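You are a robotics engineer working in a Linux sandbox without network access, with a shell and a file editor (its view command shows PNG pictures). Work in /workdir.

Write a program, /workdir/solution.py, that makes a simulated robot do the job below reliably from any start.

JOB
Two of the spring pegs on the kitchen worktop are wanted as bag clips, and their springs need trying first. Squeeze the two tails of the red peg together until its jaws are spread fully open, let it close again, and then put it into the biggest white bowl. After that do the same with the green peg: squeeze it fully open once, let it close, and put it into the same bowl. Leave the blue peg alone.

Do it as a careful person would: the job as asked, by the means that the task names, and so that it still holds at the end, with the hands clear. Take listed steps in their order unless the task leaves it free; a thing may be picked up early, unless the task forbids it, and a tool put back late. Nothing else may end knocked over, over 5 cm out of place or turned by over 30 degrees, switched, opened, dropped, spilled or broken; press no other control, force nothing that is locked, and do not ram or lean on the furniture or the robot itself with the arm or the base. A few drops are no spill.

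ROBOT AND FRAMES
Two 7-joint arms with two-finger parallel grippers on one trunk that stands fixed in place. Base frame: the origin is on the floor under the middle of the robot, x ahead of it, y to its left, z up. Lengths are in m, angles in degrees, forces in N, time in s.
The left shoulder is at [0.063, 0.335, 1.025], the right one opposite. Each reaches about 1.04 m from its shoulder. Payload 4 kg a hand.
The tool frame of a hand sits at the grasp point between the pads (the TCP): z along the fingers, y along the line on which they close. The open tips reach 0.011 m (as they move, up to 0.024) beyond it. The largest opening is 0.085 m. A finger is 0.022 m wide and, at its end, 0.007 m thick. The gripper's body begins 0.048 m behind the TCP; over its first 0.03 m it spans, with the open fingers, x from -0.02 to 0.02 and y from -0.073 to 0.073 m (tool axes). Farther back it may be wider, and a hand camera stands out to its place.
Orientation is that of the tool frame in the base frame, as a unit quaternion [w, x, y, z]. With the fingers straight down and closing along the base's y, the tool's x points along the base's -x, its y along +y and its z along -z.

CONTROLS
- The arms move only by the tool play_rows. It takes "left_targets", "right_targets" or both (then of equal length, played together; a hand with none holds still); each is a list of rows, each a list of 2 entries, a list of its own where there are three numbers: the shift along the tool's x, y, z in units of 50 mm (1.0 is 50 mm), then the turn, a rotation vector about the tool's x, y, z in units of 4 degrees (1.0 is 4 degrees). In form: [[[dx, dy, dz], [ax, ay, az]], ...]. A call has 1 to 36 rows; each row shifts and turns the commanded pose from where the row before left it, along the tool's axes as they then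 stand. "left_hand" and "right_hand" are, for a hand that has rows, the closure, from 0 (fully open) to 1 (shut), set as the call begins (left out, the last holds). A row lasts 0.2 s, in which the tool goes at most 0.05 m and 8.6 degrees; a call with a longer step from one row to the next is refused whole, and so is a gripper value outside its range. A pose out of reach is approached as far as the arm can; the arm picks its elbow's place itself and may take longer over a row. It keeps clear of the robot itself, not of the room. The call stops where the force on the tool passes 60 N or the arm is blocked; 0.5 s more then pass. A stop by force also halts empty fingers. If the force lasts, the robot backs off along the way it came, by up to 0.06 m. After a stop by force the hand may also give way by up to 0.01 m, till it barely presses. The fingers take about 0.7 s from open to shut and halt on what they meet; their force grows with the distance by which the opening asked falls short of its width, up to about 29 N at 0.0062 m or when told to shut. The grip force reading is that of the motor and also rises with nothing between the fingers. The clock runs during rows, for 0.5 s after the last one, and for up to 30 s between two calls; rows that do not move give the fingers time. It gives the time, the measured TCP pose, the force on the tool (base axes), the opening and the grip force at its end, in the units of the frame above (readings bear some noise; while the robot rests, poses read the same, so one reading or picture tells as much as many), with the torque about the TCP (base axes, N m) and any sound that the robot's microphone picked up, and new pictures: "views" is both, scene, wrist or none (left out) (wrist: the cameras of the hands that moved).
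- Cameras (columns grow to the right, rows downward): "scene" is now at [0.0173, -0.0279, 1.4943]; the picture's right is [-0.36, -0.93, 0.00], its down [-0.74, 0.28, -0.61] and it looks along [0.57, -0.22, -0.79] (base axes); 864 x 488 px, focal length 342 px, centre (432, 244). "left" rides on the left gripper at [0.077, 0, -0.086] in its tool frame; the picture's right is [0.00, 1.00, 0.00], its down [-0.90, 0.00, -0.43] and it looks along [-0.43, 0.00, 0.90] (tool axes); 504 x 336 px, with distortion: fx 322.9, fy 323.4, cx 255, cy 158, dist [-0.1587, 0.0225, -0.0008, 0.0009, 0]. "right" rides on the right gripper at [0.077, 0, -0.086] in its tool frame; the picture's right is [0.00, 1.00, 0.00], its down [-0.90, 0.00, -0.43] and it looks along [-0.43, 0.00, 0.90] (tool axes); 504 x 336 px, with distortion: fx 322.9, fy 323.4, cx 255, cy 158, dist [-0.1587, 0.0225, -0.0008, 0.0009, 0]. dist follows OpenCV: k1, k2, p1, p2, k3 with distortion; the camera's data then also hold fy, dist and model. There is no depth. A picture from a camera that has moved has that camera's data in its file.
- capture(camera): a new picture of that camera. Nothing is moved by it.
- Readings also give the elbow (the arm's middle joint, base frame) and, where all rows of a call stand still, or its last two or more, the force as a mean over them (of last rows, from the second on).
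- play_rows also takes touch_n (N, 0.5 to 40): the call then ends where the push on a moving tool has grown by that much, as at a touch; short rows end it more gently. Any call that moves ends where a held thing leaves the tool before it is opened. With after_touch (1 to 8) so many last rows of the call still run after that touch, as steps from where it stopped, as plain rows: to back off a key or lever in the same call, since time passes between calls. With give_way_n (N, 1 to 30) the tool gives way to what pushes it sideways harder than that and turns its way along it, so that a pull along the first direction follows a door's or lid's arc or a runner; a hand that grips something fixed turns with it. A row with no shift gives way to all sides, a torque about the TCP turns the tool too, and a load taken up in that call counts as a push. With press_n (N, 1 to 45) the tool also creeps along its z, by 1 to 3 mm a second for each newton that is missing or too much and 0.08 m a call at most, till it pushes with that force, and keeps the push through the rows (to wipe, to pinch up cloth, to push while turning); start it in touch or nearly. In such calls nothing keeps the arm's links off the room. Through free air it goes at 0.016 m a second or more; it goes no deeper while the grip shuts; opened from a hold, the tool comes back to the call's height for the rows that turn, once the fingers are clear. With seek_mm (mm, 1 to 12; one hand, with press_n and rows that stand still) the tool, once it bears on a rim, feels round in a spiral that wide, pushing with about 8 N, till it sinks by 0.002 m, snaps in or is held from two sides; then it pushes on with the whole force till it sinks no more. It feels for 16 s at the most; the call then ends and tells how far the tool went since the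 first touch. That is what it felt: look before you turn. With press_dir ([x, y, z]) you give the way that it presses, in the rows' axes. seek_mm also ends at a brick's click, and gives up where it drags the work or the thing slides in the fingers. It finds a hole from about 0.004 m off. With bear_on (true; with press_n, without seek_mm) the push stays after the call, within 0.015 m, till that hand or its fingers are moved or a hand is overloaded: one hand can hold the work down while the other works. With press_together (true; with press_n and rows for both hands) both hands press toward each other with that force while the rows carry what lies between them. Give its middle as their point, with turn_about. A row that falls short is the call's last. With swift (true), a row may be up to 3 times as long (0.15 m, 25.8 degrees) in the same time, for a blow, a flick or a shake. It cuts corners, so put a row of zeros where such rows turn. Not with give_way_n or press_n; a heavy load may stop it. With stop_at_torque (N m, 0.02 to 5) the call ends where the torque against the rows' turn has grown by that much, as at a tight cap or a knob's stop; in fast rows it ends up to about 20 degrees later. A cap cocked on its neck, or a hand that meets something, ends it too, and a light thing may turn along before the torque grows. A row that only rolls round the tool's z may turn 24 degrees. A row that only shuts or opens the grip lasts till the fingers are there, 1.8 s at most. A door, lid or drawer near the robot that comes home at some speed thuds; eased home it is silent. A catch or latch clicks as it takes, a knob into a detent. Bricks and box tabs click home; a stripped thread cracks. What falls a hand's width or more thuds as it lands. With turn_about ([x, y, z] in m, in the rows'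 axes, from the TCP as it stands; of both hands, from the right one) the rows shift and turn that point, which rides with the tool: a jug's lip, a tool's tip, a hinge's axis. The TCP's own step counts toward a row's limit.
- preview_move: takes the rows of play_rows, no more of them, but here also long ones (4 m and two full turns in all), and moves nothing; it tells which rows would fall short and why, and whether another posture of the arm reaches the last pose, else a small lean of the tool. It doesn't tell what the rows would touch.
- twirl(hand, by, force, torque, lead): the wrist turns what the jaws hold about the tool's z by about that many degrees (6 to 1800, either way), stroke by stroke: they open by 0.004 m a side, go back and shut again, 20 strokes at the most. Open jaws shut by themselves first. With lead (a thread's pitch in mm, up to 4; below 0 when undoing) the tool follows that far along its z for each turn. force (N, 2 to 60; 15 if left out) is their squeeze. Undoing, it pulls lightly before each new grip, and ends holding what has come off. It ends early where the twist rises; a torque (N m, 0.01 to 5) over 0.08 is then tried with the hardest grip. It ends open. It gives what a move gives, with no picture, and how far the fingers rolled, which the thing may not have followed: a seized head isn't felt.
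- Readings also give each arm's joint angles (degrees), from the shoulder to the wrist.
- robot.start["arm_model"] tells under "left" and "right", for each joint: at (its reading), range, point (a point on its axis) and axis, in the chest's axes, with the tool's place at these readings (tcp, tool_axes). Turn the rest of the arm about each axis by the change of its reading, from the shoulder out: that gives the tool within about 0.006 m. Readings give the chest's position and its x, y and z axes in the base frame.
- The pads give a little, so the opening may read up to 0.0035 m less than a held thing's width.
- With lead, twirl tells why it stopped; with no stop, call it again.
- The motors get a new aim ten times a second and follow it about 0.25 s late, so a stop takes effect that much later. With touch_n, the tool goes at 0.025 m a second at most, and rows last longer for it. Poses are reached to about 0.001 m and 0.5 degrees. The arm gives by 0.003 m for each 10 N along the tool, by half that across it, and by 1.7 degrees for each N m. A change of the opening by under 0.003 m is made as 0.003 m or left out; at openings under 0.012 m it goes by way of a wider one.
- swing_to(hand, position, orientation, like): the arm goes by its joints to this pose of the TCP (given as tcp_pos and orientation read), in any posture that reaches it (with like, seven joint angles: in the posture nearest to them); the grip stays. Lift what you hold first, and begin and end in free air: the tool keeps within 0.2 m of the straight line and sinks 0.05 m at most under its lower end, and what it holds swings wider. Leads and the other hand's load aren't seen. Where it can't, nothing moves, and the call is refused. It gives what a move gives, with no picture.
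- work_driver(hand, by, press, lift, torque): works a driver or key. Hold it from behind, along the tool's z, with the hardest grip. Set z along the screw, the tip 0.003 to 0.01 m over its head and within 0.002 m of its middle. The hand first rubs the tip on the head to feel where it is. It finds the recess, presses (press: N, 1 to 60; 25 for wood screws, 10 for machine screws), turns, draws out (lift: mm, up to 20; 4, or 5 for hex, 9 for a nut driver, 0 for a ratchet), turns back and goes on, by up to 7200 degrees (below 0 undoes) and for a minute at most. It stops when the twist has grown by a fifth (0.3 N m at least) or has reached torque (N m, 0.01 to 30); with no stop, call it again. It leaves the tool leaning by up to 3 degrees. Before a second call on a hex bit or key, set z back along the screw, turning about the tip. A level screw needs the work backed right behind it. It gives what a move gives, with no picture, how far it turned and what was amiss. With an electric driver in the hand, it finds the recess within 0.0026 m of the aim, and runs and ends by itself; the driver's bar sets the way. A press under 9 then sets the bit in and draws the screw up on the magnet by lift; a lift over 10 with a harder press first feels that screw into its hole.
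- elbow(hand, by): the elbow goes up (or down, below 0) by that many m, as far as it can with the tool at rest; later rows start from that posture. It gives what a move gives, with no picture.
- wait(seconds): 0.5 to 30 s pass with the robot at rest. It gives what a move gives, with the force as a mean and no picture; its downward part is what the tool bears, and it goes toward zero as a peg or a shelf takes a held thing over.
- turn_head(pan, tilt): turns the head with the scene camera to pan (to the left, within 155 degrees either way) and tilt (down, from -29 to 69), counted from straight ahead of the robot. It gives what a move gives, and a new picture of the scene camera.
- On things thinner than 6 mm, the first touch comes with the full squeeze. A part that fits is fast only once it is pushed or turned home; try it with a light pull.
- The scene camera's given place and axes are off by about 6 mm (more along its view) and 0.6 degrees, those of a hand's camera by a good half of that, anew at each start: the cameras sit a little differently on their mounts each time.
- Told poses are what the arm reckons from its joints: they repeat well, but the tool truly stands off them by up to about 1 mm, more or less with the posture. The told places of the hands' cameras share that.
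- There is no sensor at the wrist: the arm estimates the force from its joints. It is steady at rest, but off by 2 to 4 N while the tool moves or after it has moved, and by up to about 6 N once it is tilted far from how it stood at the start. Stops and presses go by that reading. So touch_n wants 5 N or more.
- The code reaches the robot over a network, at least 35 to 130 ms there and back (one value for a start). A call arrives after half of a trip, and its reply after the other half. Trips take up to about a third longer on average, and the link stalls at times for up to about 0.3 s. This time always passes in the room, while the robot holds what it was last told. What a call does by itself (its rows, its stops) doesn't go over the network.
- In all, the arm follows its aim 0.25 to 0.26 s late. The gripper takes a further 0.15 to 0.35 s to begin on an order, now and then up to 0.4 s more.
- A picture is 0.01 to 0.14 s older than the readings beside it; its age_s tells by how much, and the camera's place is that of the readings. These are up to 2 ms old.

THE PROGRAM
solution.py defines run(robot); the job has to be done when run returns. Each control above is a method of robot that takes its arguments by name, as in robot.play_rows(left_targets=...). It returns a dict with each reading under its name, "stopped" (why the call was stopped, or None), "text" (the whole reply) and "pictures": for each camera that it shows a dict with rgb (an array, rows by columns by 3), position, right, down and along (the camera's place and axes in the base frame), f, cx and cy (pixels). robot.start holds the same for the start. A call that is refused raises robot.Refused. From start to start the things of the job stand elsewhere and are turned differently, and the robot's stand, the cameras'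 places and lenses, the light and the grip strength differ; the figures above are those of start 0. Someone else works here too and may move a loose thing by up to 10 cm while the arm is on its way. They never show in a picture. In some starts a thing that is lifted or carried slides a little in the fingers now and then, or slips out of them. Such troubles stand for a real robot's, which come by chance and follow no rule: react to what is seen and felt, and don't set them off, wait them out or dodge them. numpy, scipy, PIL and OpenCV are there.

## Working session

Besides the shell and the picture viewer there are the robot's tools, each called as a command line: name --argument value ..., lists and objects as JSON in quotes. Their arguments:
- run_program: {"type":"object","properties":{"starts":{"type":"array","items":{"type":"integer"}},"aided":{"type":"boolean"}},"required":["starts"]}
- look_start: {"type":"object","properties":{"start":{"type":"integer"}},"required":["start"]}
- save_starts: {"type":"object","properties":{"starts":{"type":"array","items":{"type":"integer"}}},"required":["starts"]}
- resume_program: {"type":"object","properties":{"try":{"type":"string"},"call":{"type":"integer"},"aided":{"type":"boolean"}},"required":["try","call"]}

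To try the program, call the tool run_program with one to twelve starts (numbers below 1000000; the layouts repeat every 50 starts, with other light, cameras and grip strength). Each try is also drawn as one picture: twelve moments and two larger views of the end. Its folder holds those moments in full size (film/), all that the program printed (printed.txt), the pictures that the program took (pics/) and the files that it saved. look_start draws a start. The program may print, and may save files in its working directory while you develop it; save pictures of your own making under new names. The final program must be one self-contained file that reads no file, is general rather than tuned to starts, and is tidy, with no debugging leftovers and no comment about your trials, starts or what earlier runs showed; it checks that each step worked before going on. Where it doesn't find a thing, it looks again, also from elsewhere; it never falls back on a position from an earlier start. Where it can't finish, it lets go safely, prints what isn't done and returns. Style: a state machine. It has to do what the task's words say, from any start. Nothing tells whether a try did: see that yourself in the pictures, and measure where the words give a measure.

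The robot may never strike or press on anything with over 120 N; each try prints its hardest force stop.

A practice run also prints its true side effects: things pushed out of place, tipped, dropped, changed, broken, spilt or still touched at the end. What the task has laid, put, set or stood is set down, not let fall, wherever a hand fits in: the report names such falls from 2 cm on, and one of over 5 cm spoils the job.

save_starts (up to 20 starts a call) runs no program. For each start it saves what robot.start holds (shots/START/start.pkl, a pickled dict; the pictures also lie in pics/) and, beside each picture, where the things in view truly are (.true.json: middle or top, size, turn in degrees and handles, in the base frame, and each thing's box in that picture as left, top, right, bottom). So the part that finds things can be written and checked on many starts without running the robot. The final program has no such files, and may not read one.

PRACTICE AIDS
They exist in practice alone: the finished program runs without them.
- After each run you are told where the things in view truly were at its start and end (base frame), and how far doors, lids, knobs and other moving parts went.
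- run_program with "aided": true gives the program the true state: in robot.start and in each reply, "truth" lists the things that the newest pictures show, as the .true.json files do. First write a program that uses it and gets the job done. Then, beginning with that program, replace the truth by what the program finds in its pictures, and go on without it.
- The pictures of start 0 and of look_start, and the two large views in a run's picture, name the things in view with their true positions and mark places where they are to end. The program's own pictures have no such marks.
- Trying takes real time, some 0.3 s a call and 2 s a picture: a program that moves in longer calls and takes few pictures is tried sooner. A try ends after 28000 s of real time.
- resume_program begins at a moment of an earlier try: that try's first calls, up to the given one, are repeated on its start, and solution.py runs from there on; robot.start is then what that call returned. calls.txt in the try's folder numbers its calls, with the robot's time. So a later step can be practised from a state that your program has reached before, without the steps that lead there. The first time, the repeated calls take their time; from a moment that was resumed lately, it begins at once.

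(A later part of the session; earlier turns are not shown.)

```bash
cd /workdir && cat src/g_job.py dev/debug.py build.sh dev/sum.sh
```

```text
# ------------------------------------------------------------------------------------- the job

ORDER = ("red", "green")
ROOMY = 0.007
MOST_STEPS, MOST_SURVEYS = 100, 9


class Job:
    """The state machine. Each state does one step, checks it and returns the next state."""

    def __init__(self, robot):
        self.robot = robot
        self.arms = {hand: Arm(robot, hand) for hand in SIDE}
        self.room = None
        self.squeezed, self.delivered = set(), set()
        self.move = None            # the way down to the peg in hand or about to be taken
        self.next_step = None       # the state that this move is for
        self.holding = False
        self.failed = []            # moves that did not work
        self.just_surveyed = False
        self.surveys = self.vain_surveys = 0

    @property
    def colour(self):
        """The peg whose turn it is."""
        return next((colour for colour in ORDER if colour not in self.delivered), None)

    @property
    def arm(self):
        return self.arms[self.move.hand]

    def run(self):
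        state = self.get_ready
        for _ in range(MOST_STEPS):
            try:
                DEBUG(self, state.__name__)
                state = state()
            except (Trouble, self.robot.Refused) as trouble:
                print("Trouble:", trouble)
                state = self.recover
            if state is None:
                break
        self.wind_up()

    # States

    def get_ready(self):
        for arm in self.arms.values():
            arm.swing_to_park()
        return self.survey

    def survey(self):
        """Map the worktop; if something is missing, do so again from other places."""
        self.surveys += 1
        if self.surveys > MOST_SURVEYS:
            return None
        self.park()
        shift = LOOKOUT_SHIFTS[self.vain_surveys % len(LOOKOUT_SHIFTS)]
        views = [view for arm in self.arms.values() for view in arm.tour(shift)]
        room = Room(views)
        DEBUG(self, "room", room, views)
        if room.complete:
            self.room, self.just_surveyed = room, True
            in_bowl = {c for c in ORDER if sum(room.in_bowl(view, c) for view in views) >= 2}
            self.delivered = in_bowl & self.squeezed
            for colour in self.delivered:
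                room.pegs[colour] = None
            if self.colour is None or room.pegs[self.colour]:
                self.vain_surveys = 0
                return self.choose
        self.vain_surveys += 1
        return self.survey if self.vain_surveys <= len(LOOKOUT_SHIFTS) else None

    def choose(self):
        """Plan the peg's next step where it lies or, if there is no room for that, its move to a free place."""
        if self.colour is None:
            return None
        peg, obstacles = self.room.pegs[self.colour], self.room.obstacles(self.colour)
        if peg is None:
            return self.survey
        if self.colour in self.squeezed:
            options = [(move, self.put_in_bowl) for move in self.bowl_moves(obstacles, peg)]
        elif peg.on_back:
            options = [(move, self.roll_over) for hand in SIDE for move in moves_to(obstacles, hand, peg, ROLLING_GRIPS)]
        else:
            options = [(move, self.squeeze) for move in self.squeeze_moves(obstacles, peg)]
        options = [(move, step) for move, step in options if self.untried(move)]
        roomy = [(move, step) for move, step in options if move.clearance >= ROOMY]
        if not roomy:
            grips = [grip for grip in FETCH_GRIPS if not (peg.on_back and grip.light_hold)]
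            fetches = [move for hand in SIDE for move in moves_to(obstacles, hand, peg, grips)]
            options += [(replace(move, worth=move.worth - 0.002 - 0.004 * bool(move.grip.light_hold)), self.put_aside)
                        for move in fetches if self.untried(move)]
        options = [(move, step) for move, step in roomy or options if move.clearance > -0.002]
        if not options:
            raise Trouble(f"no way to get at the {self.colour} peg")
        self.move, self.next_step = max(options, key=lambda option: option[0].worth)
        DEBUG(self, "move", self.move, self.next_step.__name__)
        return self.approach

    def approach(self):
        """Go to just short of the peg and look at it closely."""
        self.park(but=self.arm)
        self.travel(self.arm, self.move.hover(), self.move.grip.opening)
        if not self.look():
            return self.survey
        peg = self.room.pegs[self.colour]
        if peg.shift_from(self.move.peg) > 0.006:
            return self.choose
        self.move.peg = peg
        return self.squeeze if self.next_step == self.squeeze else self.pick_up

    def squeeze(self):
        """Squeeze the tails together, see that the jaws are wide open, let go and see that they are shut."""
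        self.reach_down()
        self.arm.grip(0.0)
        width = self.arm.width
        patch = PegPatch(self.arm.view(), self.colour, self.move.peg.pivot)
        opened = fit_peg(patch, replace(self.move.peg, spread=FULL_SPREAD * 0.7), free=4)
        DEBUG(self, "squeezed", width, opened, patch)
        self.arm.grip(self.move.grip.opening)
        self.arm.go([self.move.hover()], step=0.01)
        self.room.pegs[self.colour] = replace(opened, spread=0.0)
        if not 0.005 < width < 0.0115:
            self.failed.append(self.move)
            raise Trouble(f"the {self.colour} peg did not open fully")
        self.squeezed.add(self.colour)
        return self.choose if self.look() else self.survey

    def pick_up(self):
        self.reach_down()
        grip = self.move.grip
        self.arm.grip(grip.light_hold or max(grip.width - 0.012, 0.0))
        DEBUG(self, "gripped", self.arm.width)
        self.holding = True
        self.check_hold()
        self.arm.go([self.move.hover()], step=0.01)
        self.check_hold()
        self.room.pegs[self.colour] = None
        return self.next_step

    def put_in_bowl(self):
        grip = self.move.grip
        grips = [replace(grip, pitch=grip.pitch + tilt, roll=0, margin=0.008) for tilt in range(-15, 16, 5)]
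        moves = set_downs(self.room.obstacles(), self.move.hand, grips, self.room.bowl.centre, BOWL_FLOOR_HEIGHT)
        if not moves:
            return self.put_aside
        move = max(moves, key=lambda m: m.worth - 2e-4 * abs(m.grip.pitch - grip.pitch))
        DEBUG(self, "move", move, "down")
        bowl = self.room.bowl
        self.carry(move.hover(0.11))
        if not self.look(strict=False):
            raise Trouble("the bowl is not where it was")
        if self.room.bowl is not bowl:
            return self.put_in_bowl
        self.lay_down(move, 0.11)
        if not self.room.in_bowl(self.arm.view(), self.colour):
            return self.survey
        self.delivered.add(self.colour)
        return self.choose

    def put_aside(self, pitches=(0,)):
        """Lay the peg on a free place where its next step is easy."""
        move = self.free_place(pitches)
        DEBUG(self, "move", move, "aside")
        self.carry(move.hover())
        agrees = self.look()
        if clearance(self.room.obstacles(), move.hand, move.pose()[None], move.grip.opening)[0] < 0.003:
            return self.next_step
        self.lay_down(move, HOVER)
        self.room.pegs[self.colour] = replace(move.peg, on_back=self.move.peg.on_back and not any(pitches))
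        return self.choose if self.look() and agrees else self.survey

    def roll_over(self):
        """Lay a peg that is held by its ends down again, rolled so far that it settles on its side."""
        return self.put_aside(pitches=(-60, 60))

    def recover(self):
        """Lay back a peg that is still in the hand, draw the hand away and look at everything anew."""
        if self.room is None:
            return self.get_ready
        if self.move:
            self.let_go()
        return self.survey

    def wind_up(self):
        for step in (self.let_go, self.park) if self.move else ():
            try:
                step()
            except (Trouble, self.robot.Refused) as trouble:
                print("Trouble:", trouble)
        for colour in ORDER:
            if colour not in self.squeezed:
                print(f"Not done: the {colour} peg has not been squeezed open.")
            if colour not in self.delivered:
                print(f"Not done: the {colour} peg is not in the bowl.")

    # Choosing

    def untried(self, move):
        return not any(m.hand == move.hand and m.peg.shift_from(move.peg) < 0.01 and m.grip.along == move.grip.along
                       and abs(wrap(m.grip.twist - move.grip.twist)) < 15 and abs(m.grip.pitch - move.grip.pitch) < 12
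                       for m in self.failed)

    def squeeze_moves(self, obstacles, peg):
        """Ways to squeeze the peg; those that leave its jaws in the camera's view count for more."""
        return [replace(move, worth=move.worth - 0.004 * (move.grip.twist == 0))
                for hand in SIDE for move in moves_to(obstacles, hand, peg, SQUEEZE_GRIPS)]

    def bowl_moves(self, obstacles, peg):
        """Ways to take the peg by its jaws from which it can be laid nearly level in the bowl."""
        moves = []
        grips = [g for g in BOWL_GRIPS if g.roll == 0 and g.margin == 0.006]
        for hand in SIDE:
            downs = {}
            for down in reversed(set_downs(obstacles, hand, grips, self.room.bowl.centre, BOWL_FLOOR_HEIGHT)):
                downs[down.grip.twist, down.grip.pitch] = down.worth
            for move in moves_to(obstacles, hand, peg, BOWL_GRIPS):
                worths = [downs[key] - 2e-4 * abs(tilt) for tilt in range(-10, 11, 5)
                          if (key := (move.grip.twist, move.grip.pitch + tilt)) in downs]
                if worths:
                    moves.append(replace(move, worth=move.worth + max(worths) - 0.02))
        return moves

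    def free_place(self, pitches):
        """A way to lay the held peg on an open stretch of worktop near the robot."""
        room, grip = self.room, self.move.grip
        obstacles = room.obstacles()
        free = np.minimum(obstacles.plans[..., 0], ndimage.distance_transform_edt(room.worktop) * CELL)
        tall = obstacles.distance(level(0.05))
        far = np.linalg.norm(GRID - room.bowl.centre, axis=-1) + 2 * abs(GRID[..., 0] - GRID[room.worktop, 0].min() - 0.13)
        merit = np.where(free > 0.042, np.minimum(free, 0.06) + 0.5 * np.minimum(tall, 0.09) - 0.1 * far, -np.inf)
        laid = [replace(grip, twist=90.0 * round(grip.twist / 90), pitch=grip.pitch + pitch, roll=0, margin=0.008)
                for pitch in pitches if abs(grip.pitch + pitch) <= 60]
        best, most = None, -np.inf
        for _ in range(6):
            middle = GRID[np.unravel_index(merit.argmax(), merit.shape)]
            if merit.max() == -np.inf:
                break
            merit[np.linalg.norm(GRID - middle, axis=-1) < 0.04] = -np.inf
            downs = {id(move.peg): move for move in reversed(set_downs(obstacles, self.move.hand, laid, middle))}
            for down in downs.values():
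                worth = down.worth
                for grips in (EASY_GRIPS[:len(EASY_GRIPS) // 2], EASY_GRIPS[len(EASY_GRIPS) // 2:]):
                    worth += max((m.worth for hand in SIDE for m in moves_to(obstacles, hand, down.peg, grips)), default=-0.03)
                if worth > most:
                    best, most = down, worth
            if most > 0.045:
                break
        if best is None:
            raise Trouble("no free place for the peg")
        return best

    # Looking

    def look(self, strict=True):
        """Bring the map up to date from the hand's camera. False if it takes a new survey."""
        room, view = self.room, self.arm.view()
        DEBUG(self, "keep")
        agrees = True
        if view.lookup(view.unhidden, room.bowl.ring()).mean() > 0.3:
            bowl = fit_rim([view], "white", room.bowl, free=2)
            if bowl.fit < 0.5:
                bowl = find_rim([view], "white", bowl.radius, bowl.height, room.bowl.radii() < 0.13)
            agrees = bowl.fit > 0.5
            if agrees and np.linalg.norm(bowl.centre - room.bowl.centre) > 0.007:
                room.bowl = bowl
        in_sight = room.in_sight(view)
        for colour, peg in room.pegs.items():
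            if peg:
                seen = refind_peg(view, colour, peg, in_sight)
                room.pegs[colour] = seen or peg
                agrees &= bool(seen) or colour != self.colour
        surprises = room.surprises(view, in_sight)
        DEBUG(self, "look", view, agrees, surprises, in_sight)
        if strict and surprises.sum() > 25:
            room.heights = np.maximum(room.heights, surprises * LOW_THINGS)
            return agrees and self.just_surveyed
        return agrees

    # Moving

    def travel(self, arm, goal, opening=None, load=np.zeros((0, 4))):
        """Move the hand to the goal round the obstacles; its opening is set on the way, if one is given."""
        route = find_route(self.room.obstacles(), arm.hand, arm.pose, goal, round(max(arm.width, opening or 0), 3), load)
        if route is None or not arm.can_follow(route):
            self.failed += [self.move] if self.move else []
            raise Trouble(f"no way there for the {arm.hand} hand")
        DEBUG(self, "route", route)
        arm.go(route, opening=opening)

    def park(self, but=None):
        for arm in self.arms.values():
            if arm is not but and not arm.parked():
                self.travel(arm, arm.own(PARK))

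    def reach_down(self):
        goal = self.move.pose()
        self.just_surveyed = False
        self.arm.go([self.move.hover(0.7 * HOVER)], step=0.01)
        left = self.arm.feel(goal, force=8, step=0.004)
        DEBUG(self, "down", left, self.arm.reply["stopped"])
        if left > 0.003:
            self.failed.append(self.move)
            raise Trouble("the fingers met something on the way down")

    def check_hold(self):
        grip = self.move.grip
        if not grip.light_hold and abs(self.arm.width - grip.width) > 0.006:
            raise Trouble(f"the {self.colour} peg is not in the hand")

    def carry(self, goal):
        pose = self.move.pose()
        peg = self.move.peg.place([(x, 0, PEG_HEIGHT / 2) for x in (-0.022, 0.003, 0.028)])
        load = np.c_[attitude(pose).inv().apply(peg - pose[:3]), np.full(3, 0.009)]
        self.travel(self.arm, goal, load=load)
        self.check_hold()

    def lay_down(self, move, hover):
        self.arm.go([move.hover(0.035)], step=0.01)
        left = self.arm.feel(move.pose(), force=6, step=0.002)
        DEBUG(self, "down", left, self.arm.reply["stopped"])
        self.check_hold()
        self.arm.grip(move.grip.opening)
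        self.holding = False
        self.arm.go([move.hover(hover)], step=0.01)

    def let_go(self):
        arm, grip = self.arm, self.move.grip
        if self.holding and (grip.light_hold or arm.width > 0.004):
            self.travel(arm, self.move.hover())
            arm.feel(self.move.pose(), force=6, step=0.003)
        self.holding = False
        if arm.pose[2] < WORKTOP_Z + 0.07:
            arm.grip(max(grip.opening, arm.width))
            arm.go([backed_off(arm.hand, arm.pose, self.move.slant, HOVER)], step=0.01)


def run(robot):
    Job(robot).run()


import pickle as _pickle, time as _time
_n = [0]
def _peg(p): return p and f"({p.pivot[0]:.4f},{p.pivot[1]:.4f}) yaw {p.yaw:.1f}{' BACK' * p.on_back} spr {p.spread:.1f} fit {p.fit:.2f}"
def _log(*a):
    with open("log.txt", "a") as f: print(*a, file=f)
def DEBUG(job, what, *a):
    t = max(arm.reply["time"] for arm in job.arms.values())
    if what == "room":
        r = a[0]; _log("  room", r.complete, r.bowl and (r.bowl.centre.round(4).tolist(), round(float(r.bowl.radius), 4), round(float(r.bowl.height), 4)), {c: _peg(p) for c, p in r.pegs.items()})
        _log("  tops", [(x.centre.round(3).tolist(), round(float(x.fit), 2)) for x in list(r.tops[:2]) + r.tops[2]], "mount", [(x.mount_error * 1e3).round(1).tolist() for x in job.arms.values()])
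    elif what == "move":
        m = a[0]; g = m.grip
        _log(f"  {a[1]}: {m.hand} a{g.along*1e3:.0f} t{g.twist:.0f} p{g.pitch} r{g.roll} o{g.opening*1e3:.0f} slant{m.slant} cl{m.clearance*1e3:.1f} worth{m.worth*1e3:.1f}", _peg(m.peg), m.pose().round(3).tolist())
    elif what == "squeezed":
        _log(f"  SQ width {a[0]:.4f} force {job.arm.reply[job.arm.hand+'_grip_force']}", _peg(a[1]), "vis %.2f" % a[2].compare(a[1])[1], [round(float(fit_peg(a[2], replace(a[1], spread=s)).fit), 3) for s in (0, 12, 18, 24, 30)])
        _n[0] += 1; p = a[2]
        cv2.imwrite(f"sq{_n[0]}.png", np.uint8(np.dstack([(1 - p.valid) * .4, p.draw(a[1]), p.seen]) * 255))
    elif what == "look":
        v, ok, sur, sight = a
        _log(f"  look ok={ok} surprise={sur.sum()} bowl {job.room.bowl.centre.round(4)} {job.room.bowl.fit:.2f}", job.colour, _peg(job.room.pegs.get(job.colour)), "joints", job.arm.reply[job.arm.hand + "_joint angles"])
        if sur.sum() > 10 or not ok:
            _n[0] += 1; im = v.rgb[..., ::-1].copy()
            for x, y in np.int32(v.project(level(0)[sur])): cv2.circle(im, (int(x), int(y)), 1, (255, 0, 255), -1)
            cv2.imwrite(f"sur{_n[0]}.png", im)
    elif what == "keep":
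        _n[0] += 1; r = job.room
        _pickle.dump((job.arm.reply, job.arm.hand, job.arm.mount_error, job.colour, {c: p and p.__dict__ for c, p in r.pegs.items()}, r.bowl.__dict__, np.float16(r.heights), np.packbits(r.worktop)), open(f"look{_n[0]:02d}.pkl", "wb"))
    elif what == "route":
        _log("  route", [np.r_[p[:3].round(2), p[3:].round()].tolist() for p in a[0]])
    elif a:
        _log("  " + what, *a)
    else:
        _log(f"{t:.0f}s {what} {job.colour}")
_print = print
def print(*a, **k):
    if "file" not in k: _log("  !!", *a)
    _print(*a, **k)
#!/bin/sh
# ./build.sh debug|final
cd /workdir
if [ "$1" = final ]; then cat src/*.py | grep -v '^ *DEBUG(' > solution.py; else cat src/*.py dev/debug.py > solution.py; fi
python3 -m py_compile solution.py && wc -l solution.py
#!/bin/sh
# short log of runs
for r in "$@"; do echo "=== $r"; grep -v -e '^  route' -e '^  tops' -e '^  room' -e ' choose ' -e ' approach ' $r/log.txt | sed 's/ joints.*//; s/ spr 0.0//' | cut -c1-${W:-150} | head -${N:-60}; done
```

```bash
cd /workdir && ls runs runs/011_start0 && W=190 N=90 dev/sum.sh runs/011_start0; grep -n -i 'left the\|stopp' runs/011_start0/calls.txt | head -20
```

```text
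runs:
002_start0
003_start9
004_start5
005_start5
006_start5
006_start7
007_start1
007_start15
007_start16
007_start19
007_start4
007_start6
008_start0
008_start1
008_start10
008_start12
008_start15
008_start19
008_start5
008_start7
009_start0
010_start0
011_start0
011_start5
011_start9

runs/011_start0:
calls.txt
film
film.png
log.txt
look01.pkl
look03.pkl
look05.pkl
look06.pkl
look07.pkl
look08.pkl
look09.pkl
look10.pkl
look11.pkl
look13.pkl
look14.pkl
look15.pkl
look16.pkl
pics
printed.txt
solution.py
sq12.png
sq2.png
sq4.png
=== runs/011_start0
0s get_ready red
14s survey red
  squeeze: left a32 t-180 p-15 r0 o34 slant1.0 cl32.8 worth15.6 (0.6727,-0.0309) yaw 30.2 fit 9.92 [0.697, -0.017, 0.938, 12.958, 7.556, -149.752]
  look ok=True surprise=0 bowl [ 0.6232 -0.1979] 0.86 red (0.6713,-0.0311) yaw 30.1 fit 0.95
53s squeeze red
  down 0.0008978789096481009 None
  SQ width 0.0000 force 20.9 (0.6713,-0.0311) yaw 30.1 spr 16.8 fit 0.00 vis 0.71 [0.0, 0.0, 0.0, 0.0, 0.0]
  !! Trouble: the red peg did not open fully
64s recover red
64s survey red
  squeeze: left a32 t0 p40 r0 o34 slant1.0 cl13.0 worth5.2 (0.7183,0.0228) yaw -21.3 fit 8.94 [0.74, 0.014, 0.937, 37.268, -14.529, -21.299]
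  look ok=True surprise=0 bowl [ 0.6233 -0.1984] 0.85 red (0.7174,0.0242) yaw -20.9 fit 0.94
111s squeeze red
  down 0.0009357440057165819 None
  SQ width 0.0091 force 28.6 (0.7223,0.0231) yaw -19.0 spr 11.5 fit 0.90 vis 0.19 [0.894, 0.903, 0.875, 0.856, 0.919]
  look ok=True surprise=0 bowl [ 0.6233 -0.1984] 0.85 red (0.7169,0.0252) yaw -20.1 fit 0.94
  put_in_bowl: left a-11 t0 p25 r0 o27 slant1.0 cl27.3 worth3.0 (0.7169,0.0252) yaw -20.1 fit 0.94 [0.701, 0.031, 0.938, 23.482, -8.578, -20.066]
  look ok=True surprise=0 bowl [ 0.6233 -0.1984] 0.85 red (0.7174,0.0252) yaw -20.1 fit 0.94
126s pick_up red
  down 0.0007237435775150669 None
  gripped 0.0144
134s put_in_bowl red
  down: left a-11 t0 p15 r0 o31 slant1.0 cl7.3 worth8.0 (0.6200,-0.1972) yaw -20.0 fit 1.00 [0.606, -0.192, 0.945, 14.095, -5.13, -20.0]
  look ok=True surprise=0 bowl [ 0.6233 -0.1984] 0.85 red None
  down 0.005820763641735559 stopped in row 18 (left hand): the force on the tool changed by as much as was asked; the commanded pose now lies on the row's line, as far along as the tool got
  !! Trouble: the red peg is not in the hand
145s recover red
149s survey red
  put_aside: right a4 t98 p0 r0 o76 slant1.0 cl23.9 worth14.0 (0.5534,0.0128) yaw -32.3 fit 4.96 [0.557, 0.011, 0.931, 0.0, -0.0, 65.707]
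  look ok=True surprise=0 bowl [ 0.624  -0.1987] 0.86 green (0.5508,0.0140) yaw -32.4 fit 0.86
197s pick_up green
  down 0.0007185727768083967 None
  gripped 0.0631
206s put_aside green
  aside: right a4 t90 p0 r0 o78 slant1.0 cl39.7 worth19.2 (0.6115,0.0425) yaw 0.0 fit 1.00 [0.615, 0.042, 0.931, 0.0, -0.0, 90.0]
  look ok=True surprise=0 bowl [ 0.624  -0.1987] 0.86 green None
  down 0.0011321079791288475 None
  look ok=True surprise=0 bowl [ 0.624  -0.1987] 0.86 green (0.6126,0.0423) yaw -7.6 fit 0.88
  squeeze: left a32 t0 p0 r0 o34 slant1.0 cl35.6 worth16.2 (0.6126,0.0423) yaw -7.6 fit 0.88 [0.644, 0.038, 0.936, -0.0, -0.0, -7.575]
  look ok=True surprise=0 bowl [ 0.624  -0.1987] 0.86 green (0.6117,0.0427) yaw -6.5 fit 0.86
231s squeeze green
  down 0.0004604511901915727 None
  SQ width 0.0099 force 28.3 (0.6160,0.0424) yaw -6.0 spr 11.9 fit 0.89 vis 0.35 [0.935, 0.896, 0.876, 0.896, 0.909]
  look ok=True surprise=0 bowl [ 0.624  -0.1987] 0.86 green (0.6126,0.0424) yaw -6.3 fit 0.85
  put_in_bowl: right a-11 t0 p0 r0 o27 slant1.0 cl35.0 worth10.2 (0.6126,0.0424) yaw -6.3 fit 0.85 [0.602, 0.044, 0.936, -0.0, -0.0, -6.256]
  look ok=True surprise=3 bowl [ 0.624  -0.1987] 0.86 green (0.6119,0.0425) yaw -7.3 fit 0.87
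255s pick_up green
  down 0.0012676778836401498 None
  gripped 0.0144
264s put_in_bowl green
  down: right a-11 t0 p-5 r0 o31 slant1.0 cl10.0 worth11.7 (0.6222,-0.2017) yaw 60.0 fit 1.00 [0.617, -0.21, 0.944, -2.5, -4.33, 60.0]
  !! Trouble: the right arm was stopped: stopped in row 4 (right hand): the held thing left the tool; the commanded pose is now the measured one
266s recover green
266s survey green
  put_in_bowl: right a-11 t0 p0 r0 o27 slant1.0 cl26.4 worth10.0 (0.6224,-0.0168) yaw -5.5 BACK fit 7.55 [0.611, -0.016, 0.936, -0.0, -0.0, -5.463]
  look ok=True surprise=3 bowl [ 0.6244 -0.1986] 0.86 green (0.6210,-0.0158) yaw -5.4 BACK fit 0.93
314s pick_up green
  down 0.0007872652874205777 None
  gripped 0.011
323s put_in_bowl green
  down: right a-11 t0 p0 r0 o31 slant1.0 cl7.7 worth9.9 (0.6217,-0.1964) yaw -40.0 fit 1.00 [0.613, -0.189, 0.943, -0.0, -0.0, -40.0]
  look ok=True surprise=1 bowl [ 0.6244 -0.1986] 0.86 green None
  down 0.018044425393525288 stopped in row 14 (right hand): the force on the tool changed by as much as was asked; the commanded pose now lies on the row's line, as far along as the tool got
```

```bash
cd /workdir && W=190 N=24 dev/sum.sh runs/011_start5; cat runs/011_start5/calls.txt | sed -n 15,40p | cut -c1-250
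```

```text
=== runs/011_start5
0s get_ready red
14s survey red
  put_aside: left a32 t150 p50 r0 o36 slant1.0 cl2.5 worth-14.8 (0.8929,-0.1367) yaw -162.9 fit 7.41 [0.853, -0.141, 0.936, 48.742, -11.143, -12.878]
  look ok=True surprise=0 bowl [ 0.671 -0.203] 0.91 red (0.8938,-0.1372) yaw -162.0 fit 0.94
58s pick_up red
  down 0.0010875697749342052 None
  gripped 0.0176
  !! Trouble: the left arm was stopped: stopped in row 5 (left hand): the held thing left the tool; the commanded pose is now the measured one
65s recover red
77s survey red
  !! Trouble: no way to get at the red peg
113s recover red
113s survey red
  !! Trouble: no way to get at the red peg
147s recover red
147s survey red
  !! Trouble: no way to get at the red peg
185s recover red
185s survey red
  !! Trouble: no way to get at the red peg
221s recover red
221s survey red
  !! Trouble: no way to get at the red peg
255s recover red
15 37.8 s play_rows
16 39.4 s play_rows
17 40.7 s play_rows
18 43.3 s play_rows
19 49.4 s preview_move
20 56.7 s play_rows
21 57.5 s play_rows
22 58.7 s play_rows
23 62.3 s play_rows
24 63.8 s play_rows
25 65.2 s play_rows
26 65.4 s preview_move
27 66.5 s play_rows
28 72.6 s play_rows
29 73.9 s play_rows
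30 77.0 s play_rows
31 77.2 s preview_move
32 83.7 s play_rows
33 85.7 s play_rows
34 87.1 s play_rows
35 88.7 s play_rows
36 91.4 s play_rows
37 92.8 s play_rows
38 94.4 s play_rows
39 95.9 s play_rows
40 99.2 s play_rows
```

View /workdir/runs/011_start0/film.png

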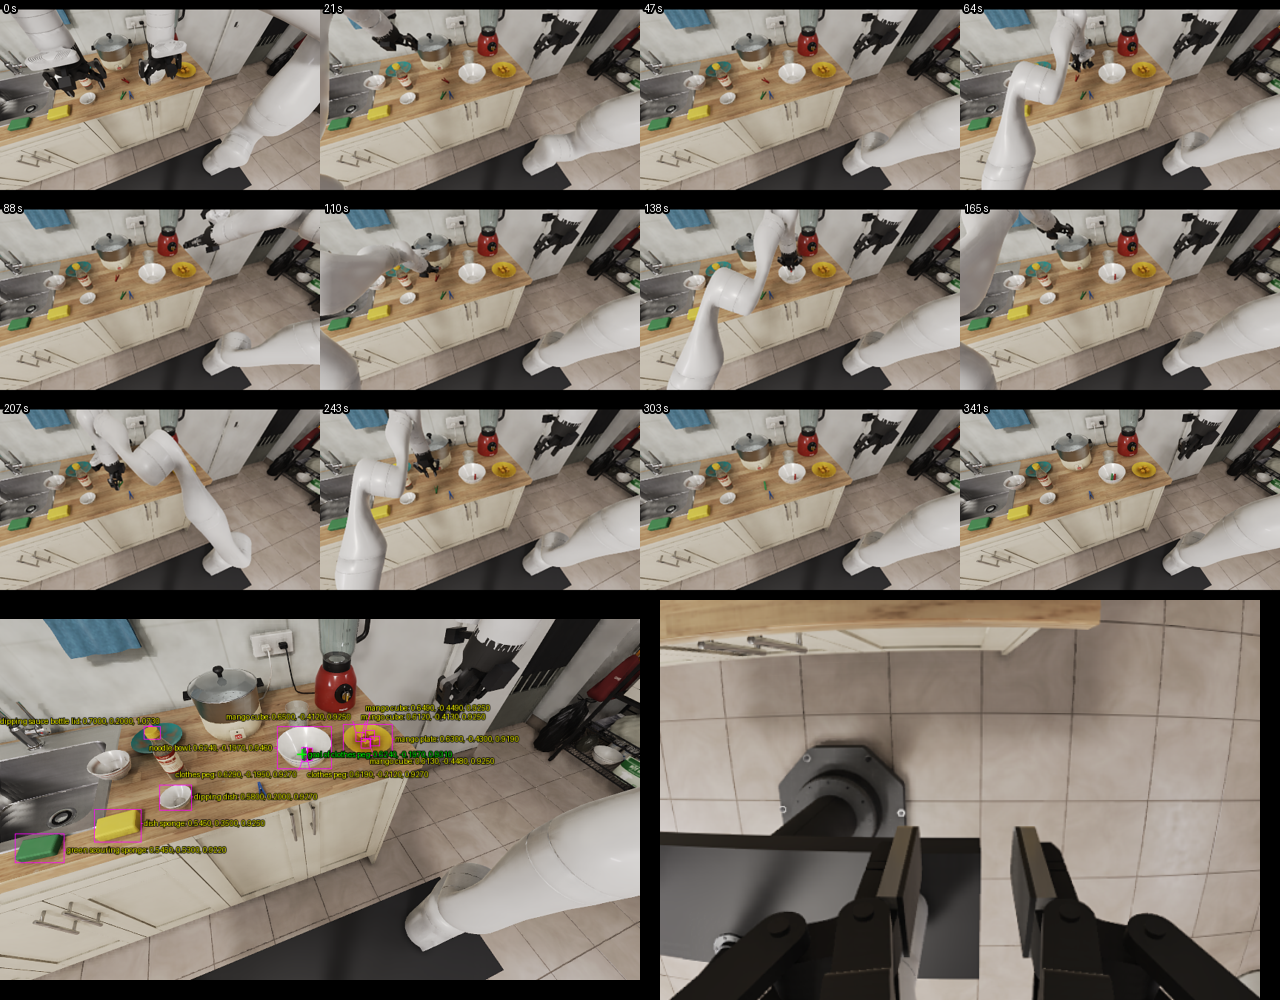

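```bash
cd /workdir && tail -5 runs/011_start0/log.txt | cut -c1-200; cat runs/011_start0/printed.txt; ls runs/011_start0/pics | tr '\n' ' '; ls runs/011_start0/film; sed -n 1,200p runs/011_start0/calls.txt | awk '{printf "%s:%s:%s ", $1,$2,substr($4,1,4)}'
```

```text
  route [[0.61, -0.19, 1.05, -0.0, -0.0, -40.0]]
  look ok=True surprise=1 bowl [ 0.6244 -0.1986] 0.86 green None joints [-150.9, -41.9, -136.9, 50.6, -27.2, 95.5, -37.0]
  down 0.018044425393525288 stopped in row 14 (right hand): the force on the tool changed by as much as was asked; the commanded pose now lies on the row's line, as far along as the tool got
337s choose None
  route [[0.36, -0.44, 1.2, 10.0, -0.0, -0.0]]
Trouble: the red peg did not open fully
Trouble: the red peg is not in the hand
Trouble: the right arm was stopped: stopped in row 4 (right hand): the held thing left the tool; the commanded pose is now the measured one
000_left.json 000_left.png 000_right.json 000_right.png 000_scene.json 000_scene.png 005_left.json 005_left.png 006_left.json 006_left.png 007_left.json 007_left.png 008_left.json 008_left.png 010_left.json 010_left.png 011_left.json 011_left.png 012_left.json 012_left.png 015_right.json 015_right.png 016_right.json 016_right.png 017_right.json 017_right.png 019_right.json 019_right.png 020_right.json 020_right.png 021_right.json 021_right.png 023_right.json 023_right.png 029_left.json 029_left.png 034_left.json 034_left.png 041_left.json 041_left.png 042_left.json 042_left.png 043_left.json 043_left.png 045_left.json 045_left.png 046_left.json 046_left.png 047_left.json 047_left.png 049_left.json 049_left.png 051_right.json 051_right.png 053_right.json 053_right.png 054_right.json 054_right.png 055_right.json 055_right.png 056_right.json 056_right.png 058_right.json 058_right.png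 059_right.json 059_right.png 065_left.json 065_left.png 070_left.json 070_left.png 073_left.json 073_left.png 077_left.json 077_left.png 086_left.json 086_left.png 095_left.json 095_left.png 096_left.json 096_left.png 097_left.json 097_left.png 098_left.json 098_left.png 099_left.json 099_left.png 101_left.json 101_left.png 102_left.json 102_left.png 104_right.json 104_right.png 105_right.json 105_right.png 107_right.json 107_right.png 108_right.json 108_right.png 109_right.json 109_right.png 110_right.json 110_right.png 111_right.json 111_right.png 117_right.json 117_right.png 125_right.json 125_right.png 131_right.json 131_right.png 137_left.json 137_left.png 141_left.json 141_left.png 144_left.json 144_left.png 150_right.json 150_right.png 161_left.json 161_left.png 162_left.json 162_left.png 163_left.json 163_left.png 164_left.json 164_left.png 165_left.json 165_left.png 166_left.json 166_left.png 167_left.json 167_left.png 170_right.json 170_right.png 171_right.json 171_right.png 172_right.json 172_right.png 173_right.json 173_right.png 174_right.json 174_right.png 175_right.json 175_right.png 176_right.json 176_right.png 181_right.json 181_right.png 189_right.json 189_right.png 195_right.json 195_right.png 00_0s.png
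01_21s.png
02_47s.png
03_64s.png
04_88s.png
05_110s.png
06_138s.png
07_165s.png
08_207s.png
09_243s.png
10_303s.png
11_341s.png
1:6.7:swin 2:13.7:swin 3:15.7:play 4:17.2:play 5:18.6:play 6:20.8:play 7:22.2:play 8:23.8:play 9:25.3:play 10:27.9:play 11:30.3:play 12:31.7:play 13:33.2:play 14:35.4:play 15:37.0:play 16:38.6:play 17:40.0:play 18:42.6:play 19:46.5:prev 20:52.1:play 21:52.9:play 22:54.2:play 23:57.9:play 24:59.3:play 25:60.1:play 26:61.6:play 27:64.0:play 28:64.2:prev 29:69.6:play 30:71.8:play 31:73.3:play 32:74.8:play 33:76.8:play 34:79.0:play 35:81.3:play 36:82.8:play 37:86.1:play 38:88.2:play 39:89.7:play 40:91.2:play 41:93.2:play 42:94.6:play 43:96.0:play 44:97.5:play 45:100.1:play 46:104.0:prev 47:110.0:play 48:110.8:play 49:112.1:play 50:115.7:play 51:117.1:play 52:117.9:play 53:119.2:play 54:121.6:play 55:122.5:play 56:123.5:prev 57:124.7:play 58:125.5:play 59:126.8:play 60:130.4:play 61:131.6:play 62:134.2:play 63:134.5:prev 64:137.6:play 65:138.4:play 66:140.7:play 67:144.9:play 68:146.1:play 69:149.2:play 70:149.4:prev 71:155.7:play 72:157.7:play 73:159.8:play 74:161.4:play 75:163.5:play 76:165.0:play 77:167.4:play 78:168.8:play 79:171.6:play 80:173.7:play 81:175.1:play 82:176.7:play 83:178.7:play 84:180.2:play 85:181.8:play 86:183.3:play 87:186.0:play 88:191.4:prev 89:196.4:play 90:197.2:play 91:198.7:play 92:202.3:play 93:203.5:play 94:205.9:play 95:206.8:prev 96:208.2:play 97:209.0:play 98:210.8:play 99:215.0:play 100:216.2:play 101:218.6:play 102:219.4:play 103:220.0:prev 104:225.4:play 105:225.6:prev 106:230.4:play 107:231.3:play 108:232.6:play 109:236.2:play 110:237.7:play 111:238.5:play 112:239.8:play 113:242.2:play 114:243.0:play 115:244.2:prev 116:249.0:play 117:249.2:prev 118:254.4:play 119:255.2:play 120:256.8:play 121:260.4:play 122:261.8:play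 123:264.2:play 124:264.6:prev 125:266.1:play 126:266.3:prev 127:271.1:play 128:273.1:play 129:275.3:play 130:276.9:play 131:278.9:play 132:280.4:play 133:281.9:play 134:284.1:play 135:286.7:play 136:288.8:play 137:290.2:play 138:291.8:play 139:293.7:play 140:295.9:play 141:298.3:play 142:299.8:play 143:303.2:play 144:307.3:prev 145:312.9:play 146:313.7:play 147:315.7:play 148:319.4:play 149:320.8:play 150:323.3:play 151:323.6:prev 152:325.9:play 153:326.7:play 154:329.1:play 155:332.6:play 156:333.8:play 157:336.4:play 158:337.2:play 159:337.5:prev 160:341.3:play 
```

```bash
cd /workdir && ls runs/011_start5/pics | head -60 | tr '\n' ' '; ls runs/011_start5/film; cat dev/t8.py; cat dev/mont.py; cat dev/study.py | head -40; cat dev/common.py
```

```text
000_left.json 000_left.png 000_right.json 000_right.png 000_scene.json 000_scene.png 005_left.json 005_left.png 006_left.json 006_left.png 007_left.json 007_left.png 008_left.json 008_left.png 010_left.json 010_left.png 011_left.json 011_left.png 012_left.json 012_left.png 015_right.json 015_right.png 016_right.json 016_right.png 018_right.json 018_right.png 019_right.json 019_right.png 020_right.json 020_right.png 022_right.json 022_right.png 023_right.json 023_right.png 030_left.json 030_left.png 045_left.json 045_left.png 046_left.json 046_left.png 047_left.json 047_left.png 048_left.json 048_left.png 050_left.json 050_left.png 051_left.json 051_left.png 052_left.json 052_left.png 055_right.json 055_right.png 056_right.json 056_right.png 057_right.json 057_right.png 058_right.json 058_right.png 060_right.json 060_right.png 00_0s.png
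01_21s.png
02_43s.png
03_62s.png
04_91s.png
05_120s.png
06_143s.png
07_182s.png
08_217s.png
09_255s.png
10_315s.png
11_356s.png
exec(open('/workdir/dev/common.py').read())
def true_room(i):
    tr=study.truth(i); R=Room.__new__(Room); o=tr['off']
    R.pegs={c:Peg(*tr[c]) for c in ('red','green','blue')}; R.bowl=Rim(tr['bowl'],.086,.07)
    t2=dict(tr); t2['bowl']=np.array([9,9.])
    for c in R.pegs: t2[c]=(np.array([9,9.]),0)
    R.heights=study.hmap(t2,GRID[...,0],GRID[...,1]); R.worktop=GRID[...,0]>.48+o[0]
    return R
if __name__=='__main__':
  for i in map(int,sys.argv[1:]):
    R=true_room(i)
    for c in('red','green'):
        t=time.time(); ob=R.obstacles(c); out=[]
        for name,G in(('sq',SQUEEZE_GRIPS),('bw',BOWL_GRIPS),('fe',FETCH_GRIPS)):
            M=sorted(sum((moves_to(ob,h,R.pegs[c],G) for h in SIDE),[]),key=lambda m:-m.worth)
            if M:
                m=M[0];g=m.grip; out.append(f'{name} {m.hand[0]} cl{m.clearance*1e3:.0f} a{g.along*1e3:.0f} t{g.twist:.0f} p{g.pitch} r{g.roll} o{g.opening*1e3:.0f} s{m.slant}')
            else: out.append(name+' -')
        print(i,c,' | '.join(out),round(time.time()-t,1))
import sys,cv2,numpy as np
out,cols,scale=sys.argv[1],int(sys.argv[2]),float(sys.argv[3])
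ims=[]
for f in sys.argv[4:]:
    im=cv2.imread(f); im=cv2.resize(im,None,fx=scale,fy=scale,interpolation=cv2.INTER_CUBIC)
    cv2.putText(im,'/'.join(f.split('/')[-3::2])[:-4],(5,18),0,0.55,(255,0,255),2); ims.append(im)
H=max(i.shape[0] for i in ims);W=max(i.shape[1] for i in ims)
ims=[cv2.copyMakeBorder(i,0,H-i.shape[0],0,W-i.shape[1],0) for i in ims]
while len(ims)%cols: ims.append(np.zeros_like(ims[0]))
cv2.imwrite(out,np.vstack([np.hstack(ims[i:i+cols]) for i in range(0,len(ims),cols)]))
import numpy as np, json, pickle
from scipy import ndimage as ndi
from scipy.spatial.transform import Rotation as Rot
def truth(i):
    T=json.load(open(f'/workdir/shots/{i}/pics/000_scene.true.json'))['things']
    lv={t['name']:t for t in T if 'lever' in t['name']}; cp=[t for t in T if t['name']=='clothes peg']
    out={}
    for n,c in (('first','red'),('fifth','green'),('fourth','blue')):
        pv=np.array(lv[n+' peg lever']['pivot'][:2]); b=min(cp,key=lambda t:np.linalg.norm(np.array(t['centre'][:2])-pv))
        out[c]=(pv,b['yaw'])
    out['off']=np.round(out['blue'][0]-[0.542,-0.03],2)
    out['bowl']=np.array([t for t in T if t['name']=='noodle bowl'][0]['centre'][:2])
    return out
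def hmap(tr,X,Y,skip=None):
    H=np.zeros_like(X);o=tr['off']
    def cyl(c,r,h,off=True):
        c=np.array(c)+(o if off else 0);m=np.hypot(X-c[0],Y-c[1])<r;H[m]=np.maximum(H[m],h)
    cyl((.89,-.01),.11,.175);cyl((.89,-.01),.08,.2);cyl((.89,-.01),.02,.22)
    for s in(-1,1):
        for dx in(-.012,.012): cyl((.89+dx,-.01+s*.115),.017,.155)
    cyl((.785,-.01),.012,.05)
    cyl((.8,-.23),.042,.085);cyl((.7,.2),.027,.125);cyl((.7,.2),.018,.171);cyl((.58,.2),.042,.033)
    cyl((.89,-.43),.09,.4);cyl((.9,.25),.08,.02);cyl((.78,.39),.058,.055);cyl((.63,-.43),.085,.03)
    H[(abs(X-.545-o[0])<.03)&(abs(Y-.35-o[1])<.046)]=.03
    cyl(tr['bowl'],.085,.071,False)
    for c in('red','green','blue'):
        if c==skip: continue
        p,y=tr[c];u=np.array([np.cos(np.radians(y)),np.sin(np.radians(y))])
        a=(X-p[0])*u[0]+(Y-p[1])*u[1];b=-(X-p[0])*u[1]+(Y-p[1])*u[0]
        m=(a>-.028)&(a<.035)&(abs(b)<np.interp(a,[-.028,0,.035],[.004,.006,.011]));H[m]=np.maximum(H[m],.011)
    return H
def tip(w): return 0.011+np.sqrt(0.0575**2-(w/2-0.0057)**2)-0.044
def hand(w):
    t=tip(w);S=[]
    for s in(-1,1):
        for x in(-.0075,0,.0075):
            for z in(.0035,.012,.022,.032): S.append((x,s*(w/2+.0035),t-z,.004))
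            for z in(.011,.022,.032): S.append((x*.8,s*(w/2+.01),t-z,.005))
        for x in(-.009,.009):
            S.append((x,s*(w/2+.01),t-.045,.011))
import glob,pickle,sys,time
for f in sorted(glob.glob('/workdir/src/*.py')): exec(compile(open(f).read(),f,'exec'))
sys.path.insert(0,'/workdir/dev')
import study
SURV={int(f.split('start')[1].split('/')[0]):f for f in sorted(glob.glob('/workdir/runs/*/survey.pkl'))}
def load_survey(i,cal=True):
    tr,log=pickle.load(open(SURV[i],'rb')); views=[];errs={}
    for h in SIDE:
        L=[o for k,o in log if k==h]
        e=mount_error([View(o,h) for o in L]) if cal else np.zeros(3); errs[h]=e
        views+=[View(o,h,e) for o in L]
    return views,errs,log
```

```bash
cd /workdir && python3 dev/mont.py /tmp/m.png 2 1.2 runs/011_start5/pics/030_left.png runs/011_start5/film/03_62s.png runs/011_start5/pics/050_left.png runs/011_start5/pics/058_right.png; timeout 550 python3 dev/t8.py $(seq 0 19)
```

```text
0 red sq l cl22 a32 t0 p15 r0 o34 s1.0 | bw r cl31 a-11 t0 p0 r0 o27 s1.0 | fe r cl31 a-11 t0 p0 r0 o23 s1.0 2.1
0 green sq l cl-1 a32 t0 p10 r0 o34 s1.0 | bw l cl17 a-11 t0 p0 r-6 o27 s1.0 | fe r cl21 a4 t98 p0 r0 o76 s1.0 2.0
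1 red sq l cl7 a32 t-180 p0 r0 o34 s1.0 | bw l cl-0 a-11 t-180 p0 r6 o27 s1.0 | fe r cl22 a4 t-105 p0 r0 o76 s1.0 2.0
1 green sq l cl36 a32 t-180 p0 r0 o34 s1.0 | bw l cl35 a-11 t-180 p0 r0 o27 s1.0 | fe l cl35 a-11 t-180 p0 r0 o23 s1.0 2.0
2 red sq l cl20 a32 t-180 p20 r0 o34 s1.0 | bw l cl13 a-11 t-180 p45 r6 o29 s1.0 | fe l cl20 a32 t-180 p20 r0 o30 s1.0 1.8
2 green sq l cl21 a32 t-180 p15 r0 o34 s1.0 | bw l cl19 a-11 t-180 p30 r6 o28 s1.0 | fe l cl21 a18 t-180 p20 r0 o30 s1.0 1.8
3 red sq l cl35 a32 t0 p10 r0 o34 s1.0 | bw l cl35 a-11 t0 p0 r0 o27 s1.0 | fe l cl35 a-11 t0 p0 r0 o23 s1.0 2.3
3 green sq r cl11 a32 t-180 p0 r0 o34 s1.0 | bw r cl35 a-11 t-180 p0 r0 o27 s1.0 | fe r cl35 a-11 t-180 p0 r0 o23 s1.0 1.9
4 red sq l cl35 a32 t-180 p0 r0 o34 s1.0 | bw l cl35 a-11 t-180 p0 r0 o27 s1.0 | fe l cl35 a-11 t-180 p0 r0 o23 s1.0 1.9
4 green sq r cl-9 a32 t0 p45 r-6 o34 s1.0 | bw r cl1 a-11 t0 p45 r-6 o27 s1.0 | fe l cl29 a4 t-90 p40 r0 o74 s1.0 2.0
5 red sq - | bw - | fe l cl5 a32 t150 p50 r0 o36 s1.0 1.8
5 green sq l cl16 a32 t-180 p15 r6 o34 s1.0 | bw l cl4 a-11 t-180 p25 r0 o28 s1.0 | fe l cl19 a18 t-180 p20 r6 o30 s1.0 2.0
6 red sq l cl12 a32 t-180 p0 r-6 o34 s1.0 | bw l cl16 a-11 t-180 p5 r-6 o27 s1.0 | fe l cl19 a32 t160 p10 r0 o33 s1.0 2.0
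6 green sq l cl20 a32 t-180 p5 r6 o34 s1.0 | bw l cl22 a-11 t-180 p0 r6 o27 s1.0 | fe l cl20 a-11 t-180 p-10 r0 o23 s1.0 2.3
7 red sq - | bw l cl-4 a-11 t0 p45 r6 o27 s1.0 | fe r cl12 a-11 t20 p60 r0 o31 s0.0 2.2
7 green sq l cl22 a32 t-180 p0 r0 o34 s1.0 | bw l cl-1 a-11 t-180 p0 r0 o27 s1.0 | fe l cl21 a32 t-180 p0 r0 o30 s1.0 1.8
8 red sq r cl36 a32 t0 p0 r0 o34 s1.0 | bw r cl27 a-11 t0 p0 r0 o27 s1.0 | fe r cl27 a-11 t0 p0 r0 o23 s1.0 1.8
8 green sq l cl26 a32 t0 p20 r0 o34 s1.0 | bw l cl14 a-11 t0 p10 r-6 o27 s1.0 | fe l cl24 a18 t0 p20 r0 o29 s1.0 2.0
9 red sq l cl14 a32 t0 p40 r6 o34 s1.0 | bw l cl22 a-11 t0 p20 r0 o27 s1.0 | fe l cl22 a4 t90 p0 r0 o74 s1.0 1.8
9 green sq l cl8 a32 t-180 p0 r6 o29 s1.0 | bw l cl21 a-11 t-180 p15 r6 o27 s1.0 | fe l cl19 a4 t90 p-20 r0 o74 s1.0 2.0
10 red sq l cl17 a32 t-180 p0 r0 o34 s1.0 | bw l cl8 a-11 t-180 p20 r6 o28 s1.0 | fe l cl20 a32 t-170 p0 r0 o31 s1.0 1.9
10 green sq l cl10 a32 t-180 p10 r-6 o34 s1.0 | bw r cl9 a-11 t0 p25 r6 o27 s1.0 | fe l cl28 a4 t-90 p10 r0 o74 s1.0 2.0
11 red sq l cl22 a32 t-180 p0 r0 o34 s1.0 | bw l cl20 a-11 t-180 p0 r-6 o27 s1.0 | fe l cl22 a32 t-180 p0 r0 o30 s1.0 1.9
11 green sq l cl23 a32 t0 p0 r0 o34 s1.0 | bw l cl28 a-11 t0 p-5 r0 o27 s1.0 | fe l cl23 a32 t0 p0 r0 o30 s1.0 2.0
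12 red sq - | bw l cl5 a-11 t-180 p5 r-6 o27 s1.0 | fe l cl22 a4 t90 p10 r0 o74 s1.0 1.9
12 green sq l cl13 a32 t0 p0 r0 o34 s1.0 | bw l cl13 a-11 t0 p10 r-6 o27 s1.0 | fe r cl27 a4 t90 p0 r0 o74 s1.0 1.9
13 red sq l cl36 a32 t0 p0 r0 o34 s1.0 | bw l cl35 a-11 t0 p0 r0 o27 s1.0 | fe l cl35 a-11 t0 p0 r0 o23 s1.0 2.0
13 green sq l cl6 a32 t0 p20 r-6 o34 s1.0 | bw l cl20 a-11 t0 p35 r0 o27 s1.0 | fe l cl23 a-11 t-10 p20 r0 o25 s1.0 2.0
14 red sq l cl29 a32 t0 p0 r0 o34 s1.0 | bw l cl35 a-11 t0 p0 r0 o27 s1.0 | fe l cl35 a-11 t0 p0 r0 o23 s1.0 1.8
14 green sq r cl26 a32 t-180 p30 r0 o34 s1.0 | bw r cl21 a-11 t-180 p40 r-6 o29 s1.0 | fe r cl28 a32 t-180 p30 r0 o30 s1.0 1.9
15 red sq l cl5 a32 t-180 p-20 r-6 o34 s1.0 | bw l cl18 a-11 t-180 p0 r0 o27 s1.0 | fe l cl21 a-11 t-180 p0 r0 o23 s1.0 1.9
15 green sq l cl-1 a32 t-180 p25 r0 o34 s1.0 | bw - | fe l cl22 a4 t90 p-20 r0 o74 s1.0 1.9
16 red sq l cl-6 a32 t0 p35 r6 o34 s1.0 | bw l cl16 a-11 t0 p35 r6 o27 s1.0 | fe l cl21 a4 t90 p40 r0 o74 s1.0 1.8
16 green sq l cl22 a32 t0 p0 r0 o34 s1.0 | bw l cl29 a-11 t0 p0 r0 o27 s1.0 | fe l cl29 a-11 t0 p0 r0 o23 s1.0 2.2
17 red sq l cl7 a32 t-180 p0 r0 o34 s1.0 | bw l cl24 a-11 t-180 p20 r0 o28 s1.0 | fe l cl21 a18 t-180 p10 r0 o30 s1.0 2.1
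17 green sq l cl5 a32 t0 p25 r0 o34 s1.0 | bw l cl30 a-11 t0 p0 r0 o27 s1.0 | fe l cl30 a-11 t0 p0 r0 o23 s1.0 2.1
18 red sq r cl26 a32 t-180 p15 r0 o34 s1.0 | bw l cl9 a-11 t-180 p45 r0 o29 s1.0 | fe r cl28 a32 t-180 p20 r0 o30 s1.0 2.0
18 green sq l cl36 a32 t0 p0 r0 o34 s1.0 | bw r cl35 a-11 t0 p0 r0 o27 s1.0 | fe r cl35 a-11 t0 p0 r0 o23 s1.0 1.8
19 red sq l cl7 a32 t0 p-5 r-6 o34 s1.0 | bw l cl-7 a-11 t0 p0 r-6 o27 s1.0 | fe r cl19 a4 t75 p0 r0 o76 s1.0 1.9
19 green sq l cl3 a32 t-180 p0 r6 o34 s1.0 | bw l cl6 a-11 t-180 p10 r0 o27 s1.0 | fe l cl17 a-11 t-150 p10 r0 o38 s0.5 1.8
```

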